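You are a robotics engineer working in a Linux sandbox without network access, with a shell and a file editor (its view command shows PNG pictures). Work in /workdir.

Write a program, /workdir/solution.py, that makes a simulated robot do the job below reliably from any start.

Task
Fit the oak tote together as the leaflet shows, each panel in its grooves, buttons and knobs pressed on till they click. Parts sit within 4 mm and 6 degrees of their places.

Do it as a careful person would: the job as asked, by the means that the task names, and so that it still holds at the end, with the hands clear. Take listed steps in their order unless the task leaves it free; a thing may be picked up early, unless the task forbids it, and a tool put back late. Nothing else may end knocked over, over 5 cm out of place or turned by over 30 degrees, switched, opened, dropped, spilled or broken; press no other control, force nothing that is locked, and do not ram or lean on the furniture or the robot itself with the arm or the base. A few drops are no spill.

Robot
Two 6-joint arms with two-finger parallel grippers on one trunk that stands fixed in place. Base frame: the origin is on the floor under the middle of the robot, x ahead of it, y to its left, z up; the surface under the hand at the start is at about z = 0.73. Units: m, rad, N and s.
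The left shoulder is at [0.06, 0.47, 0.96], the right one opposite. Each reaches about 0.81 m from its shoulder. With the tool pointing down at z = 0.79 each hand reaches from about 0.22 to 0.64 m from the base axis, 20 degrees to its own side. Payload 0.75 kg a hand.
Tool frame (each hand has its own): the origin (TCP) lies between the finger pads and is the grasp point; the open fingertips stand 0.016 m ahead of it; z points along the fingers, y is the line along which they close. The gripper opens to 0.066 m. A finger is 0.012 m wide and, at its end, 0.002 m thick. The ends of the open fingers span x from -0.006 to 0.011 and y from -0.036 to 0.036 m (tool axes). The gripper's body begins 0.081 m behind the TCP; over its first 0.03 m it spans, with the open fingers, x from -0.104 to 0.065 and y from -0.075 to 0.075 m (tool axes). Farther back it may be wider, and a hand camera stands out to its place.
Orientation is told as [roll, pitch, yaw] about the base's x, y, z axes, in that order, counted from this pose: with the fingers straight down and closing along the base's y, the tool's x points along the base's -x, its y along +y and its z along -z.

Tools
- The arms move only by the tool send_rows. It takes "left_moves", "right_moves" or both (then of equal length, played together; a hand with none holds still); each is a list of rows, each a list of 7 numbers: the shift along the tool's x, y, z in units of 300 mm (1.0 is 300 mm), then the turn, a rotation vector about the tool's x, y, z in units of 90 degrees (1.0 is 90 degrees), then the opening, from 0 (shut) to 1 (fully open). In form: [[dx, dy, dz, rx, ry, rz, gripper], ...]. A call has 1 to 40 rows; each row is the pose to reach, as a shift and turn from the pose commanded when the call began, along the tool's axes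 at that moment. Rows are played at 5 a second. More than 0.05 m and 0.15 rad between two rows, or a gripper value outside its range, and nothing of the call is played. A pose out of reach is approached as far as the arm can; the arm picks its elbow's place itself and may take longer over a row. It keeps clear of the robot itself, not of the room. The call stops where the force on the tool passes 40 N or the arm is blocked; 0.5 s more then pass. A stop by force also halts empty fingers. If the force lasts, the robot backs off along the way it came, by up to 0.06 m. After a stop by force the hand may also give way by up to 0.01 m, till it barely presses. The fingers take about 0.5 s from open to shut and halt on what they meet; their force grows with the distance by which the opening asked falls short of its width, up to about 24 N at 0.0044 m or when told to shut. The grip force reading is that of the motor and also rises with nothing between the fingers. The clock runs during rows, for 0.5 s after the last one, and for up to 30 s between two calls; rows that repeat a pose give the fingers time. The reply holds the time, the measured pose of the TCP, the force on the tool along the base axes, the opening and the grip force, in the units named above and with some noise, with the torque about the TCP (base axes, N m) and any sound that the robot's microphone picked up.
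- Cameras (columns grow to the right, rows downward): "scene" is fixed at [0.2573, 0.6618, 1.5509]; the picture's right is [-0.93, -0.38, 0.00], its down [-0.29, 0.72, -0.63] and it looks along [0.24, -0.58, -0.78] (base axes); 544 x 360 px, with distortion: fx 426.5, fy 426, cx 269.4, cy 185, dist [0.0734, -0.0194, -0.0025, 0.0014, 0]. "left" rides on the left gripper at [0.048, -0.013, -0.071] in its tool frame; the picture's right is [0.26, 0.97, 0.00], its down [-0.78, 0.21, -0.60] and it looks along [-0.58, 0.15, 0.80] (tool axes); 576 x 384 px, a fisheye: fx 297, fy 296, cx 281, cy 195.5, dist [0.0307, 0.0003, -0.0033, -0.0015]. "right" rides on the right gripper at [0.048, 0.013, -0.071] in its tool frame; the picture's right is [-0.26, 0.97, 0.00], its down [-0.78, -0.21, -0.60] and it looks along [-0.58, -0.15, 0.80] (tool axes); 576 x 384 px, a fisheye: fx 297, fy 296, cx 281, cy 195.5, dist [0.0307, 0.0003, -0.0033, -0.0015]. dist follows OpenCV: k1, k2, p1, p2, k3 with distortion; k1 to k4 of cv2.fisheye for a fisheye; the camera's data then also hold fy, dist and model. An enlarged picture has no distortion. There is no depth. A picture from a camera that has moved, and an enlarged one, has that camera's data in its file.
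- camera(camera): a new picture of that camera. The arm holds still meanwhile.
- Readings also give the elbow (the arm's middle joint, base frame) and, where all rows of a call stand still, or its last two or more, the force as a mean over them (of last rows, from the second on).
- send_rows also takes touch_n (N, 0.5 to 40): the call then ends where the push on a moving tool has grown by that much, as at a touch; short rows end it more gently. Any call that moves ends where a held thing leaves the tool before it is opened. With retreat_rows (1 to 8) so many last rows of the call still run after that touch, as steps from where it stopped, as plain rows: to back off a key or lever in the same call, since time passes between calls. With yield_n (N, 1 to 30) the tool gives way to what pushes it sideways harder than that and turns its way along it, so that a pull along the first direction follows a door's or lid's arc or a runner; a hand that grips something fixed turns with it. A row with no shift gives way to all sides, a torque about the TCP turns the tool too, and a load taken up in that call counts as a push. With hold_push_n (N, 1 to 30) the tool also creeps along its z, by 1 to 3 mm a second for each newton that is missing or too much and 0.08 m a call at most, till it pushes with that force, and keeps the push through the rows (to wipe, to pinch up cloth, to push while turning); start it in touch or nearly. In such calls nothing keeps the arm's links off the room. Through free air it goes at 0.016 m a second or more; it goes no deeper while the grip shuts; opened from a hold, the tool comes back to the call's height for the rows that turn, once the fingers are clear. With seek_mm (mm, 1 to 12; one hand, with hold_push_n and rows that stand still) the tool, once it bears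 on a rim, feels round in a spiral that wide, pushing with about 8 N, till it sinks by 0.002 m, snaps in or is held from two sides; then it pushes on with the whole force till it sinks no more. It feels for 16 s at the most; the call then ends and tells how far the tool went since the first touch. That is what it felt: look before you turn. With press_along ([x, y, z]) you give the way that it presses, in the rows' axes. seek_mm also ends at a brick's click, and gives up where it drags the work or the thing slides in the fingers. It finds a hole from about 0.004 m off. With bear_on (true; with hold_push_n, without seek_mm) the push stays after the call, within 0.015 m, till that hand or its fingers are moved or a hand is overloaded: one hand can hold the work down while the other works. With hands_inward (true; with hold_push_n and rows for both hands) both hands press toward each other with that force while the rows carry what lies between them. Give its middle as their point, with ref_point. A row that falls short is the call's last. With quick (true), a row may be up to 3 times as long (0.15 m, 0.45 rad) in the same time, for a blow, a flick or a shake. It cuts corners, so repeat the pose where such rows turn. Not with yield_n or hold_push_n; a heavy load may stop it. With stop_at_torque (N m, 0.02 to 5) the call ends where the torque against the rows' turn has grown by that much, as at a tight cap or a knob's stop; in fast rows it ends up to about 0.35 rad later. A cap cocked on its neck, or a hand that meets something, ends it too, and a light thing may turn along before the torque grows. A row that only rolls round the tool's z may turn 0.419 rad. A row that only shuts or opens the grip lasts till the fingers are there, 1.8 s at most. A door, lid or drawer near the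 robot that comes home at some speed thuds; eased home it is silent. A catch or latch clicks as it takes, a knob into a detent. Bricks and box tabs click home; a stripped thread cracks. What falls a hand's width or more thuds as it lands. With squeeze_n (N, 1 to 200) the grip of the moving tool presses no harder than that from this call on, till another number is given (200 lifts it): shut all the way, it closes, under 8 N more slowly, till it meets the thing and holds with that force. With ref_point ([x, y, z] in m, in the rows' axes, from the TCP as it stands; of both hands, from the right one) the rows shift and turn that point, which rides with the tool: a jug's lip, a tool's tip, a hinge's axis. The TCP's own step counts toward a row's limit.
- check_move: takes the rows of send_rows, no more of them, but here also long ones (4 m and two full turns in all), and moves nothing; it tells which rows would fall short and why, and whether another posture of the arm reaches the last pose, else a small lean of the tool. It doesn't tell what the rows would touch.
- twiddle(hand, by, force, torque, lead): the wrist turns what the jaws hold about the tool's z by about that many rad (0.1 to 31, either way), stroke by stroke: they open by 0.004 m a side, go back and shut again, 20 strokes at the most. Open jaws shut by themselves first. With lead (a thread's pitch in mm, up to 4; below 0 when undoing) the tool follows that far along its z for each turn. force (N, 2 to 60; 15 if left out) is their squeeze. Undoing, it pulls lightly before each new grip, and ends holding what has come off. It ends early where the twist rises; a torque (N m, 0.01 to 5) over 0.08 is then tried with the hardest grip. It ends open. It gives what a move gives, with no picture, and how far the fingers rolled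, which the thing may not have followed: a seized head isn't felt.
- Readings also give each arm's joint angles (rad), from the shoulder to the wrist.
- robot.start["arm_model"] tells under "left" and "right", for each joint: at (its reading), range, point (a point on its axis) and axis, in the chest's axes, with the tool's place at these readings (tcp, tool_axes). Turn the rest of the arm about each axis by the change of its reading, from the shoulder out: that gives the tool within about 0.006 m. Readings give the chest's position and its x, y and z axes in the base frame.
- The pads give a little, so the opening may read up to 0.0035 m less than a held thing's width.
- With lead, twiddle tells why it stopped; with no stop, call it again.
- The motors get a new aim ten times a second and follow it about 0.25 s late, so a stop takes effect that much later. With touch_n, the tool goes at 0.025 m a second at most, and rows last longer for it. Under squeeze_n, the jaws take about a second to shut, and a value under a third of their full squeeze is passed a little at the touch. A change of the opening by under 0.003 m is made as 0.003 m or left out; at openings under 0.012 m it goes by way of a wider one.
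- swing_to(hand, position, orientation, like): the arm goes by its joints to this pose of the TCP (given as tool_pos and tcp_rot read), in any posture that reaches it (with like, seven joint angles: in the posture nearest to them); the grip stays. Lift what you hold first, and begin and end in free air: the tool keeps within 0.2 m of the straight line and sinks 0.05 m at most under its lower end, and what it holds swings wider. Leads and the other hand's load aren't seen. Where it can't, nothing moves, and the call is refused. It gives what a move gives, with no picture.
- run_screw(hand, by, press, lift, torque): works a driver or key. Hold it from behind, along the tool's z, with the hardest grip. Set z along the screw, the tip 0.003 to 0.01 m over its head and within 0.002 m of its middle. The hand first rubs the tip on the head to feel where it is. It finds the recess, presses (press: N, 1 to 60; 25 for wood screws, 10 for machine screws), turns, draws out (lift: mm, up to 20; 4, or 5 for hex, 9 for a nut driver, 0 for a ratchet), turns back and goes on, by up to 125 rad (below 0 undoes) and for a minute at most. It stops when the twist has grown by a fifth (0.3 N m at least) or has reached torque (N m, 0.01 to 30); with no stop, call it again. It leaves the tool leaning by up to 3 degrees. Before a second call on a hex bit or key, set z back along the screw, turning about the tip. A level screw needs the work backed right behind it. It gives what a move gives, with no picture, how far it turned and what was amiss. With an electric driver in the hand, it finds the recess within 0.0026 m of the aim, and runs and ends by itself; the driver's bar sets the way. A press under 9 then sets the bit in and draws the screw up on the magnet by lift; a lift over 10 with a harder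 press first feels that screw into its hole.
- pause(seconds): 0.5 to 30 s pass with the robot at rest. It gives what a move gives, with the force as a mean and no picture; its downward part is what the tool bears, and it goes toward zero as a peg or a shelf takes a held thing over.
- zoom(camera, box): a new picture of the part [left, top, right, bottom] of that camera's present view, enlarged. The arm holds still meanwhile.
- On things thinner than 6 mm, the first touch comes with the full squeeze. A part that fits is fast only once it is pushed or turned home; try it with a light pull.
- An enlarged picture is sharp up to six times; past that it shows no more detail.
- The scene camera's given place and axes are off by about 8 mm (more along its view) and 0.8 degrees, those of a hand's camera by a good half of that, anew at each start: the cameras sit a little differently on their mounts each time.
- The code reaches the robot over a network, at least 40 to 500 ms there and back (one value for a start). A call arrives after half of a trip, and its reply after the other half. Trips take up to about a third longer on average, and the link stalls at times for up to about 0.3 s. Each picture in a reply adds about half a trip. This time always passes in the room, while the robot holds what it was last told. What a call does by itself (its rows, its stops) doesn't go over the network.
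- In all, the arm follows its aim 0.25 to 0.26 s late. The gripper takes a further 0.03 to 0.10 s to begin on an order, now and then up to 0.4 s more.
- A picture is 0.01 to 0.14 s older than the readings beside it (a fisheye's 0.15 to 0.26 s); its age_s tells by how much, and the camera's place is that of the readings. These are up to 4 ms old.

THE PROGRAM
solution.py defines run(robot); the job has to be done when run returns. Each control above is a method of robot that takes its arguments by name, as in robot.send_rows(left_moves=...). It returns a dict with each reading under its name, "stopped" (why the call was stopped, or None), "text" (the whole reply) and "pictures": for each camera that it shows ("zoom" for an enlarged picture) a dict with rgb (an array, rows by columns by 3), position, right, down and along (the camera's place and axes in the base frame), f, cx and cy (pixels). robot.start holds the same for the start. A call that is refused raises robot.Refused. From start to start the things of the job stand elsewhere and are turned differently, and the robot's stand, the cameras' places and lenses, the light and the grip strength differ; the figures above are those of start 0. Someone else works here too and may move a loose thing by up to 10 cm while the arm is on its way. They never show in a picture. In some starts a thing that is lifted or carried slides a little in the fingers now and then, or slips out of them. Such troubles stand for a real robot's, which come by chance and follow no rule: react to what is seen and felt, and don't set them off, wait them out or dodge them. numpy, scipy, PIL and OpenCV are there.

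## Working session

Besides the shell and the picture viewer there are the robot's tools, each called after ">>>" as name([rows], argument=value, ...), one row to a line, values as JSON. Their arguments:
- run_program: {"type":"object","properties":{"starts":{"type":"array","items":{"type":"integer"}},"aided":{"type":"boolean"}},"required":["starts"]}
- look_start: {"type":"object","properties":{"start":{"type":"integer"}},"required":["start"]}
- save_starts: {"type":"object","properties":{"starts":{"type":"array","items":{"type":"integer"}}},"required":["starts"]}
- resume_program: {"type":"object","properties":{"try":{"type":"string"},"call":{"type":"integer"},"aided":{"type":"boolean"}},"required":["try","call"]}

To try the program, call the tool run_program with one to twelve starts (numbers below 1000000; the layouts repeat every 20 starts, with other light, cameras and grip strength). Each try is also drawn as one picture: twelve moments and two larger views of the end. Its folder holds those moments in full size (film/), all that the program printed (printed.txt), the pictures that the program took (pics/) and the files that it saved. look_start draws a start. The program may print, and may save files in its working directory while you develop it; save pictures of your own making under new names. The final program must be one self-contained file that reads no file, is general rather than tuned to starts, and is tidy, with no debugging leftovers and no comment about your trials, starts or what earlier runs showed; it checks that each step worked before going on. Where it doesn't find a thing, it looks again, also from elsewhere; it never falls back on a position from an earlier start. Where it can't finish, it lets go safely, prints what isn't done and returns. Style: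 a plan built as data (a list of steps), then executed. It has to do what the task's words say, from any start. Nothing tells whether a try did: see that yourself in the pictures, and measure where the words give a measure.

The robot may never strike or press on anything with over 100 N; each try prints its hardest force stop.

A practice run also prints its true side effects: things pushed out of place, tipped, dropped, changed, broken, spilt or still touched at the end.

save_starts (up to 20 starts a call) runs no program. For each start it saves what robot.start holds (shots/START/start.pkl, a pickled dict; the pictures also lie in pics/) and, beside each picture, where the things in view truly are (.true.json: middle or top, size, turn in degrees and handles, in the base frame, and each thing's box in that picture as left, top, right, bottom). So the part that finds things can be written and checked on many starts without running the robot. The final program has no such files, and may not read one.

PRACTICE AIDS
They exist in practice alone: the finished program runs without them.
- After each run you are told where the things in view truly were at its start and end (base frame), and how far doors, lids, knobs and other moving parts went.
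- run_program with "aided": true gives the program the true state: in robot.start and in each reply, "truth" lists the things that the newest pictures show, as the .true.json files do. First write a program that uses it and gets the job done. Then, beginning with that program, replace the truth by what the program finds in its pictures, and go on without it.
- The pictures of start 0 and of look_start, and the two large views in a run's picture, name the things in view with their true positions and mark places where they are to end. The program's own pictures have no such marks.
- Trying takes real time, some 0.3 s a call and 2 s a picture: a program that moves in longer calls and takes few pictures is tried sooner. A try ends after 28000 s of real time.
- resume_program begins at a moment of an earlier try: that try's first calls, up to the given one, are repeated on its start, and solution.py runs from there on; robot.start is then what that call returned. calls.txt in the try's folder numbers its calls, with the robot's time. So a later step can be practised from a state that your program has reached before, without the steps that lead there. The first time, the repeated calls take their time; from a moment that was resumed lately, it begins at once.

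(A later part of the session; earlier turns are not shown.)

```bash
cd /workdir && ls src && wc -l src/*.py && cat mk.sh rs.sh off.py
```

```text
a_geom.py
b_kin.py
c_fit.py
d_kit.py
e_arm.py
f_room.py
g_find.py
h_plan.py
i_hands.py
j_job.py
  191 src/a_geom.py
  112 src/b_kin.py
  279 src/c_fit.py
  143 src/d_kit.py
  237 src/e_arm.py
  157 src/f_room.py
   36 src/g_find.py
  160 src/h_plan.py
  106 src/i_hands.py
  210 src/j_job.py
 1631 total
#!/bin/bash
cd /workdir; cat src/*.py "$@" > solution.py; python -m py_compile solution.py; date +%T
#!/bin/bash
# rs.sh RUNPREFIX CALL UNTIL : build a dev solution that resumes there (RUNPREFIX - = fresh)
cd /workdir
if [ "$1" = "-" ]; then echo "{\"until\":${3:-99}}" > cfg.json; else d=$(ls -d /workdir/runs/$1* | head -1); ls $d/ck/$2.pkl; echo "{\"until\":${3:-99},\"resume\":\"$d/ck/$2.pkl\"}" > cfg.json; fi
./mk.sh x_dbg.py x_truth.py x_com.py x_hooks.py x_run.py
# offline use of checkpoints / looks: from off import *
from load import *
import builtins
_src=open('/workdir/x_dbg.py').read().replace("open('out.txt','w')","sys.stdout").replace("cv2.imwrite(f'v{","cv2.imwrite(f'/workdir/tmp/v{")
for _c in list(globals().values()):
    if isinstance(_c,type) and _c.__name__ in globals() and _c.__module__=='load': _c.__module__=__name__
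import load as _l
exec(compile(_src,'x_dbg','exec'),_l.__dict__); exec(open('/workdir/x_truth.py').read()+open('/workdir/x_com.py').read(),_l.__dict__)
from load import *
def rundir(p): return last(int(p)) if p[0]=='-' else sorted(glob.glob(f'/workdir/runs/{p}*'))[0]
def ck(p,n): return undump(f'{rundir(p)}/ck/{n}.pkl')
def lk(p,n): return undump(f'{rundir(p)}/looks/{n}.pkl')
```

```bash
cd /workdir && cat src/a_geom.py src/b_kin.py src/d_kit.py
```

```text
import itertools
import math

import cv2
import numpy as np
from scipy import ndimage
from scipy.linalg import block_diag
from scipy.spatial import ConvexHull
from scipy.spatial.transform import Rotation

# --------------------------------------------------------------------------------------
# Poses (4 x 4 matrices, metres) and cameras
# --------------------------------------------------------------------------------------
EX, EY, EZ = np.eye(3)
MM = 0.001
DEG = math.pi / 180
TOOL_DOWN = np.diag([-1.0, 1.0, -1.0])


def unit(v):
    v = np.asarray(v, float)
    return v / (np.linalg.norm(v, axis=-1, keepdims=True) + 1e-12)


def norm(v):
    return float(np.linalg.norm(v))


def wrap(angle, period=2 * math.pi):
    return (angle + period / 2) % period - period / 2


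def rot(vec):
    return cv2.Rodrigues(np.asarray(vec, float).reshape(3, 1))[0]


def about(axis, angles):
    """Rotations about the x, y or z axis (0, 1, 2) for an array of angles."""
    angles = np.asarray(angles, float)
    R = np.zeros(angles.shape + (3, 3))
    i, j = (axis + 1) % 3, (axis + 2) % 3
    R[..., axis, axis] = 1
    R[..., i, i] = R[..., j, j] = np.cos(angles)
    R[..., j, i] = np.sin(angles)
    R[..., i, j] = -R[..., j, i]
    return R


def rotvec(R):
    return Rotation.from_matrix(R[..., :3, :3]).as_rotvec()


def pose(R=None, p=(0, 0, 0)):
    """A pose, or an array of poses, from rotations and places."""
    R, p = np.eye(3) if R is None else R[..., :3, :3], np.asarray(p, float)
    T = np.zeros(np.broadcast_shapes(R.shape[:-2], p.shape[:-1]) + (4, 4))
    T[..., :3, :3], T[..., :3, 3], T[..., 3, 3] = R, p, 1
    return T


def shift(x=0.0, y=0.0, z=0.0):
    return pose(None, (x, y, z))


def upright(p, yaw=0.0):
    return pose(about(2, yaw), p)


def moved(T, d):
    return pose(T, T[..., :3, 3] + d)


def inv(T):
    R = np.swapaxes(T[..., :3, :3], -1, -2)
    return pose(R, -(R @ T[..., :3, 3:])[..., 0])


def apply(T, pts):
    return np.asarray(pts, float) @ T[:3, :3].T + T[:3, 3]


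def twist(v, pivot=np.zeros(3)):
    """The motion that turns by v[3:] about the pivot and shifts it by v[:3]."""
    R = rot(v[3:])
    return pose(R, v[:3] + pivot - R @ pivot)


def untwist(T, pivot=np.zeros(3)):
    return np.r_[apply(T, pivot) - pivot, rotvec(T)]


def yaw_of(T):
    return math.atan2(T[1, 0], T[0, 0])


def turn_between(A, B):
    return np.arccos(np.clip((np.sum(A[..., :3, :3] * B[..., :3, :3], (-1, -2)) - 1) / 2, -1, 1))


def blend(A, B, s):
    return pose(A[:3, :3] @ rot(s * rotvec(A[:3, :3].T @ B[:3, :3])), (1 - s) * A[:3, 3] + s * B[:3, 3])


def axes_from(z, y):
    """Rotation with the given z axis and a y axis as near to y as it can be."""
    z = unit(z)
    y = unit(y - z * np.dot(y, z))
    return np.column_stack([np.cross(y, z), y, z])


def nearest_rotation(M):
    U, _, Vt = np.linalg.svd(M)
    return U @ Vt


def spread(shifts, turns, axes=np.eye(3)):
    """Covariance of a motion from its standard deviations, in mm and degrees, along the given axes."""
    A = np.kron(np.eye(2), axes[:3, :3])
    return A @ np.diag(np.r_[np.ones(3) * shifts * MM, np.ones(3) * turns * DEG] ** 2) @ A.T


def lever_to(start, end):
    """Turns a twist about one point into the same twist about another."""
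    A = np.eye(6)
    A[:3, 3:] = np.cross(np.eye(3), end - start).T
    return A


def carried(cov, start, end):
    """The covariance of a twist about one point, told about another."""
    A = lever_to(start, end)
    return A @ cov @ A.T


class Picture:
    """One picture with its lens; `told` is the camera's pose as the robot gives it, `T` the corrected one."""

    def __init__(self, data):
        self.rgb = np.ascontiguousarray(data["rgb"])
        self.h, self.w = self.rgb.shape[:2]
        self.f = np.array([data["f"], data.get("fy", data["f"])], float)
        self.c = np.array([data["cx"], data["cy"]], float)
        self.fisheye = np.array(data["dist"], float) if data.get("model") == "fisheye" else None
        self.told = pose(nearest_rotation(np.column_stack([data["right"], data["down"], data["along"]])),
                         data["position"])
        self.T = self.told.copy()
        self.screens = []
        self.tones = None

    def bent(self, t):
        k, t2 = self.fisheye, t * t
        return 1 + t2 * (k[0] + t2 * (k[1] + t2 * (k[2] + t2 * k[3])))

    def pixels(self, P):
        """Pixels of points given in the camera's frame."""
        P = np.asarray(P, float)
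        if self.fisheye is None:
            return P[..., :2] / np.maximum(P[..., 2:], 1e-4) * self.f + self.c
        r = np.hypot(P[..., 0], P[..., 1]) + 1e-12
        t = np.minimum(np.arctan2(r, P[..., 2]), 1.6)
        return P[..., :2] * (t * self.bent(t) / r)[..., None] * self.f + self.c

    def rays(self, uv):
        """Unit directions, in the camera's frame, of pixels."""
        flat = (np.asarray(uv, float) - self.c) / self.f
        if self.fisheye is None:
            return unit(np.concatenate([flat, np.ones(flat.shape[:-1] + (1,))], -1))
        t = d = np.linalg.norm(flat, axis=-1) + 1e-12
        for _ in range(8):
            t = d / self.bent(t)
        return np.concatenate([flat * (np.sin(t) / d)[..., None], np.cos(t)[..., None]], -1)

    def project(self, pts):
        return self.pixels(apply(inv(self.T), pts))

    def on_level(self, uv, z):
        """Where the rays of these pixels meet the level plane at height z."""
        d = self.rays(uv) @ self.T[:3, :3].T
        return self.T[:3, 3] + d * ((z - self.T[2, 3]) / np.minimum(d[..., 2:], -1e-3))

    def inside(self, uv, margin=0):
        return ((uv[..., 0] >= margin) & (uv[..., 0] <= self.w - 1 - margin)
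                & (uv[..., 1] >= margin) & (uv[..., 1] <= self.h - 1 - margin))

    def tone(self):
        """The picture in channels in which an edge counts alike in light and in shade."""
        if self.tones is None:
            v = np.log(cv2.GaussianBlur(self.rgb.astype(np.float32), (0, 0), 0.7) + 20)
            chroma = cv2.GaussianBlur(np.dstack([v[..., 0] - v[..., 2], v[..., 0] - v[..., 1]]), (0, 0), 0.8)
            self.tones = np.dstack([v.mean(2), chroma * np.float32([1.0, 1.2])])
        return self.tones


# --------------------------------------------------------------------------------------
# Kinematics of one arm (waist, shoulder, elbow, ball wrist) and distances between boxes
# --------------------------------------------------------------------------------------
JOINTS = [0, 1, 3, 4, 5, 6]


class Chain:
    """All methods take arrays of postures or poses as well as single ones."""

    def __init__(self, model, chest):
        at = np.array(model["at"])[JOINTS]
        points = np.array(model["point"])[JOINTS] + chest
        axes = unit(np.array(model["axis"])[JOINTS])
        self.range = np.array(model["range"])[JOINTS]
        self.shoulder = points[1]
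        self.upper, self.fore = norm(points[2] - points[1]), norm(points[4] - points[2])
        self.hand = norm(np.array(model["tcp"]) + chest - points[4])
        self.crank = math.asin(np.dot(np.cross(EZ, unit(points[2] - points[1])), axes[1])) - at[1]
        self.sense = float(np.sign(axes[0][2]))

    def frames(self, q):
        """Poses of the forearm (at the elbow) and of the tool, and the six joints' axes."""
        q = np.asarray(q, float)
        R0 = about(2, self.sense * q[..., 0])
        R1 = R0 @ about(1, q[..., 1] + self.crank)
        R2 = R0 @ about(1, q[..., 1] + q[..., 2])
        R3 = R2 @ about(2, self.sense * q[..., 3])
        R4 = R3 @ about(1, q[..., 4])
        R5 = R4 @ about(2, self.sense * q[..., 5])
        elbow = self.shoulder + R1[..., 2] * self.upper
        tcp = elbow + R2[..., 2] * self.fore + R5[..., 2] * self.hand
        axes = [R0[..., 2] * self.sense, R0[..., 1], R0[..., 1], R2[..., 2] * self.sense, R3[..., 1],
                R4[..., 2] * self.sense]
        return pose(R2, elbow), pose(R5, tcp), np.stack(axes, -2)

    def tool(self, q):
        return self.frames(q)[1]

    def jacobian(self, q):
        """How each joint moves the tool: shift of the TCP and turn, in base axes."""
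        fore, tool, axes = self.frames(q)
        wrist = tool[:3, 3] - tool[:3, 2] * self.hand
        points = np.array([self.shoulder, self.shoulder, fore[:3, 3], wrist, wrist, wrist])
        return np.vstack([np.cross(axes, tool[:3, 3] - points).T, axes.T])

    def solve(self, T):
        """Joint angles for tool poses; a pose beyond reach gives a straight elbow."""
        w = T[..., :3, 3] - self.hand * T[..., :3, 2] - self.shoulder
        a, b = self.upper, self.fore
        d = np.clip(np.linalg.norm(w, axis=-1), 0.05, a + b - 1e-9)
        bend = math.pi - np.arccos((a * a + b * b - d * d) / (2 * a * b))
        lean = (np.arctan2(np.hypot(w[..., 0], w[..., 1]), w[..., 2])
                - np.arccos((a * a + d * d - b * b) / (2 * a * d)))
        heading = np.arctan2(w[..., 1], w[..., 0])
        M = np.swapaxes(about(2, heading) @ about(1, lean + bend), -1, -2) @ T[..., :3, :3]
        return np.stack([heading * self.sense, lean - self.crank, bend + self.crank,
                         np.arctan2(M[..., 1, 2], M[..., 0, 2]) * self.sense, np.arccos(np.clip(M[..., 2, 2], -1, 1)),
                         np.arctan2(M[..., 2, 1], -M[..., 2, 0]) * self.sense], -1)

    def room(self, q):
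        """The angle left to the nearest joint limit, straight elbow or straight wrist."""
        limits = np.minimum(q - self.range[:, 0], self.range[:, 1] - q).min(-1) - 0.04
        return np.minimum(limits, np.minimum(q[..., 2] - self.crank - 0.22, q[..., 4] - 0.22))


class Boxes:
    """Oriented boxes: poses T (..., n, 4, 4) and half sizes (n, 3)."""

    def __init__(self, T=np.zeros((0, 4, 4)), half=np.zeros((0, 3))):
        self.T, self.half = T, half

    @staticmethod
    def between(corners):
        """From pairs of lowest and highest corners."""
        corners = np.array(corners, float).reshape(-1, 2, 3)
        return Boxes(pose(None, corners.mean(1)), np.abs(corners[:, 1] - corners[:, 0]) / 2)

    def at(self, T):
        return Boxes(T[..., None, :, :] @ self.T, self.half)

    def __add__(self, other):
        lead = np.broadcast_shapes(self.T.shape[:-3], other.T.shape[:-3])
        return Boxes(np.concatenate([np.broadcast_to(b.T, lead + b.T.shape[-3:]) for b in (self, other)], -3),
                     np.vstack([self.half, other.half]))

    def bounds(self):
        return self.T[..., :3, 3], (np.abs(self.T[..., :3, :3]) @ self.half[..., None])[..., 0]

    def gap(self, fixed, most=0.03):
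        """Least distance (up to `most`) to the fixed boxes, for each placing of these boxes."""
        flat = Boxes(self.T.reshape((-1,) + self.T.shape[-3:]), self.half)
        (c, e), (fc, fe) = flat.bounds(), fixed.bounds()
        out = np.full(len(c), most)
        near = np.ones(c.shape[:2] + (len(fc),), bool)
        for k in range(3):
            near &= np.abs(c[:, :, None, k] - fc[:, k]) < e[:, :, None, k] + (fe[:, k] + most)
        m, i, j = np.nonzero(near)
        if len(m):
            X = inv(fixed.T)[j] @ flat.T[m, i]
            R, t, a, b = X[:, :3, :3], X[:, :3, 3], fixed.half[j], self.half[i]
            Q = np.abs(R)
            best = np.maximum((np.abs(t) - a - np.einsum("nij,nj->ni", Q, b)).max(1),
                              (np.abs(np.einsum("nij,ni->nj", R, t)) - b - np.einsum("nij,ni->nj", Q, a)).max(1))
            nxt, prv = [1, 2, 0], [2, 0, 1]
            across = (np.abs(t[:, prv, None] * R[:, nxt] - t[:, nxt, None] * R[:, prv])
                      - a[:, nxt, None] * Q[:, prv] - a[:, prv, None] * Q[:, nxt]
                      - b[:, None, nxt] * Q[:, :, prv] - b[:, None, prv] * Q[:, :, nxt])
            size = np.sqrt(np.maximum(1 - R * R, 1e-9))
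            np.minimum.at(out, m, np.maximum(best, np.where(size > 0.05, across / size, -1).max((1, 2))))
        return out.reshape(self.T.shape[:-3])


# --------------------------------------------------------------------------------------
# The kit's parts and the hand
# --------------------------------------------------------------------------------------
POST_HALF, TENON_HALF, TENON_LENGTH, PEG_RADIUS = 12.85 * MM, 5.9 * MM, 16.2 * MM, 4.7 * MM
GROOVE_HALF, GROOVE_DEPTH = 3.35 * MM, 5.8 * MM
CORNER_BODY, CORNER_TOP, TALL_BODY, TALL_TOP = 71.2 * MM, 80.8 * MM, 139.6 * MM, 168.8 * MM
PANEL_HALF = np.array([49.9, 2.9, 34.6]) * MM
BAR_HALF, BAR_NECK, BAR_HOLE = np.array([73, 13, 9.6]) * MM, 43.5 * MM, 5 * MM
BASE_HALF, BOARD, HOLE_HALF, PITCH = np.array([78, 136]) * MM, 19.5 * MM, 6.75 * MM, 116 * MM
MAT = 9.2 * MM
BUTTON_PROFILE = np.array([(12, 0), (15, 2), (16, 6), (16, 12), (14, 16), (8, 18)]) * MM
KNOB_PROFILE = np.array([(12, 0), (13, 1), (13, 20), (11, 25), (6, 28)]) * MM
HOLES = [(x * PITCH / 2, y * PITCH) for x in (-1, 1) for y in (-1, 0, 1)]


def post_shape(grooves, body, top):
    """Origin at the shoulder above the tenon; `grooves` numbers the sides, counted from +x."""
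    h, w, d, t, r = POST_HALF, GROOVE_HALF, GROOVE_DEPTH, TENON_HALF, PEG_RADIUS
    shape, outline = Shape(2 * MM), []
    for k in range(4):
        R = about(2, k * math.pi / 2)
        side = [(h, -h), (h, -w), (h - d, -w), (h - d, w), (h, w)] if k in grooves else [(h, -h)]
        outline += [tuple(R[:2, :2] @ p) for p in side]
        for a, b in [(-h, -w), (w, h)] if k in grooves else [(-h, h)]:
            corners = np.array([R @ (h - d - MM, a, 0), R @ (h, b, body)])
            shape.core(corners.min(0), corners.max(0))
    shape.prism(outline, 0, body).core((d - h, d - h, 0), (h - d, h - d, body)).fill((-h, -h, 0), (h, h, body))
    for corner in square(0, 0, t):
        shape.line((*corner, 1.3 * MM - TENON_LENGTH), (*corner, 0))
    shape.loop(square(0, 0, t), 0).loop(square(0, 0, t - 0.5 * MM), 0.5 * MM - TENON_LENGTH)
    shape.core((0.5 * MM - t, 0.5 * MM - t, -TENON_LENGTH), (t - 0.5 * MM, t - 0.5 * MM, 0))
    shape.fill((-t, -t, -TENON_LENGTH), (t, t, 0)).fill((-r, -r, body), (r, r, top)).ring(0, 0, top, r - 1.2 * MM)
    return shape.lathe([(r, body), (r, top - 1.2 * MM), (r - 1.2 * MM, top)])


def bar_shape():
    shape, (x, y, z) = Shape(2 * MM), BAR_HALF
    for side in (-1, 1):
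        lo, hi = sorted((side * BAR_NECK, side * x))
        shape.block((lo, -y, -z), (hi, y, z))
        for face in (-z, z):
            shape.ring(side * PITCH / 2, 0, face, BAR_HOLE)
    return shape.core((-BAR_NECK, 2 * MM - y, 2 * MM - z), (BAR_NECK, y - 2 * MM, z - 2 * MM)).fill(
        (-BAR_NECK, -y, -z), (BAR_NECK, y, z))


def cap_shape(profile):
    """A button or knob; origin in the middle of its underside."""
    shape, (r, h) = Shape(1.5 * MM).lathe(profile), profile.max(0)
    slab = Boxes.between([(-0.92 * r, -0.39 * r, 0), (0.92 * r, 0.39 * r, h)])
    for k in range(4):
        shape.bulk += slab.at(upright((0, 0, 0), k * math.pi / 4))
    return shape


def board_shape(half, holes, hole):
    """Origin in the middle of the top face."""
    shape = Shape(4 * MM).block((-half[0], -half[1], -BOARD), (half[0], half[1], 0))
    shape.spacing = 1.5 * MM
    for x, y in holes:
        shape.loop(square(x, y, hole), 0)
    return shape


def rack_shape():
    """Origin on the mat under the middle of the row of panels."""
    shape = Shape(2 * MM)
    cuts = [-129.5] + [-115 + 46 * k + side * 3.5 for k in range(6) for side in (-1, 1)] + [129.5]
    for y in (-34.8, 34.8):
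        for a, b in zip(cuts[::2], cuts[1::2]):
            shape.block(np.array([a, y - 8.3, 0]) * MM, np.array([b, y + 8.3, 21]) * MM)
    shape.bulk = Boxes.between(np.array([[(-129.5, y - 8.3, 0), (129.5, y + 8.3, 21)] for y in (-34.8, 34.8)]) * MM)
    return shape


SHAPES = {
    "base": board_shape(BASE_HALF, HOLES, HOLE_HALF),
    "stand": board_shape(np.array([110.2, 54.4]) * MM, [(x * 85 * MM, y * 33 * MM) for x in (-1, 0, 1) for y in (-1, 1)],
                         6.8 * MM),
    "rack": rack_shape(),
    "tall post": post_shape((0, 2), TALL_BODY, TALL_TOP),
    "corner post": post_shape((0, 1), CORNER_BODY, CORNER_TOP),
    "panel": Shape(3 * MM).block(-PANEL_HALF, PANEL_HALF),
    "bar": bar_shape(),
    "button": cap_shape(BUTTON_PROFILE),
    "knob": cap_shape(KNOB_PROFILE),
}

FULL_GAP = 66 * MM
FINGER_BOXES = np.array([[(-5, 0, 8), (11, 5, 16)], [(-8, 0, -2), (12, 9.5, 8)], [(-12, 0, -13), (15, 14.5, -2)],
                         [(-20, 0, -33), (22, 24, -13)], [(-29, 0, -73), (29, 30, -33)]]) * MM
FINGER_CORNERS = np.array([(-1.1, 0, 16), (8.5, 0, 16), (8.5, 2.2, 16), (-1.1, 2.2, 16), (14.4, 14.5, -13),
                           (-21.3, 5.5, -40), (-28, 6.5, -48), (28, 6.5, -50), (21, 24, -33), (-19, 24, -33),
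                           (26, 30, -72), (-24, 30, -72), (26, 7, -72), (-24, 7, -72)]) * MM
FINGER_EDGES = np.array([[(-1.1, 0, 16), (8.5, 0, 16)], [(-1.1, 0, 16), (-21.3, 5.5, -40)],
                         [(8.5, 2.15, 16), (14.4, 14.5, -13)]]) * MM
FINGERS = [Shape(MM).hull(FINGER_CORNERS * (1, side, 1)) for side in (-1, 1)]
BODY_BOXES = np.array([[(-25, -77, -103), (28, 77, -72)], [(36, -28, -92), (67, 28, -66)],
                       [(20, -25, -112), (55, 25, -80)], [(-106, -27, -135), (-20, 27, -82)],
                       [(-40, -42, -230), (40, 42, -100)]]) * MM
FOREARM = Shape(MM).block((-0.035, -0.035, 0), (0.035, 0.035, 0.3))
BODY = Shape(MM)
for lowest, highest in BODY_BOXES:
    BODY.core(lowest, highest).fill(lowest, highest)


def finger_boxes(gap):
    one = FINGER_BOXES + (0, gap / 2, 0)
    return Boxes.between([one, one * (1, -1, 1)])


def hand_boxes(gap):
    return finger_boxes(gap) + BODY.bulk


def finger_edges(gap):
    shape = Shape(MM)
    for side in (-1, 1):
        for a, b in (FINGER_EDGES + (0, gap / 2, 0)) * (1, side, 1):
            shape.line(a, b)
    return shape


class Thing:
    """A part or fixture and where it is taken to be."""

    def __init__(self, kind, T):
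        self.kind, self.shape, self.T = kind, SHAPES[kind], T
        self.placed = False

    def middle(self):
        return apply(self.T, (self.shape.extent.min(0) + self.shape.extent.max(0)) / 2)

    def size(self):
        return norm(np.ptp(self.shape.extent, axis=0))

    def corners(self):
        return apply(self.T, self.shape.extent)

    def solid(self):
        return self.shape, self.T
```

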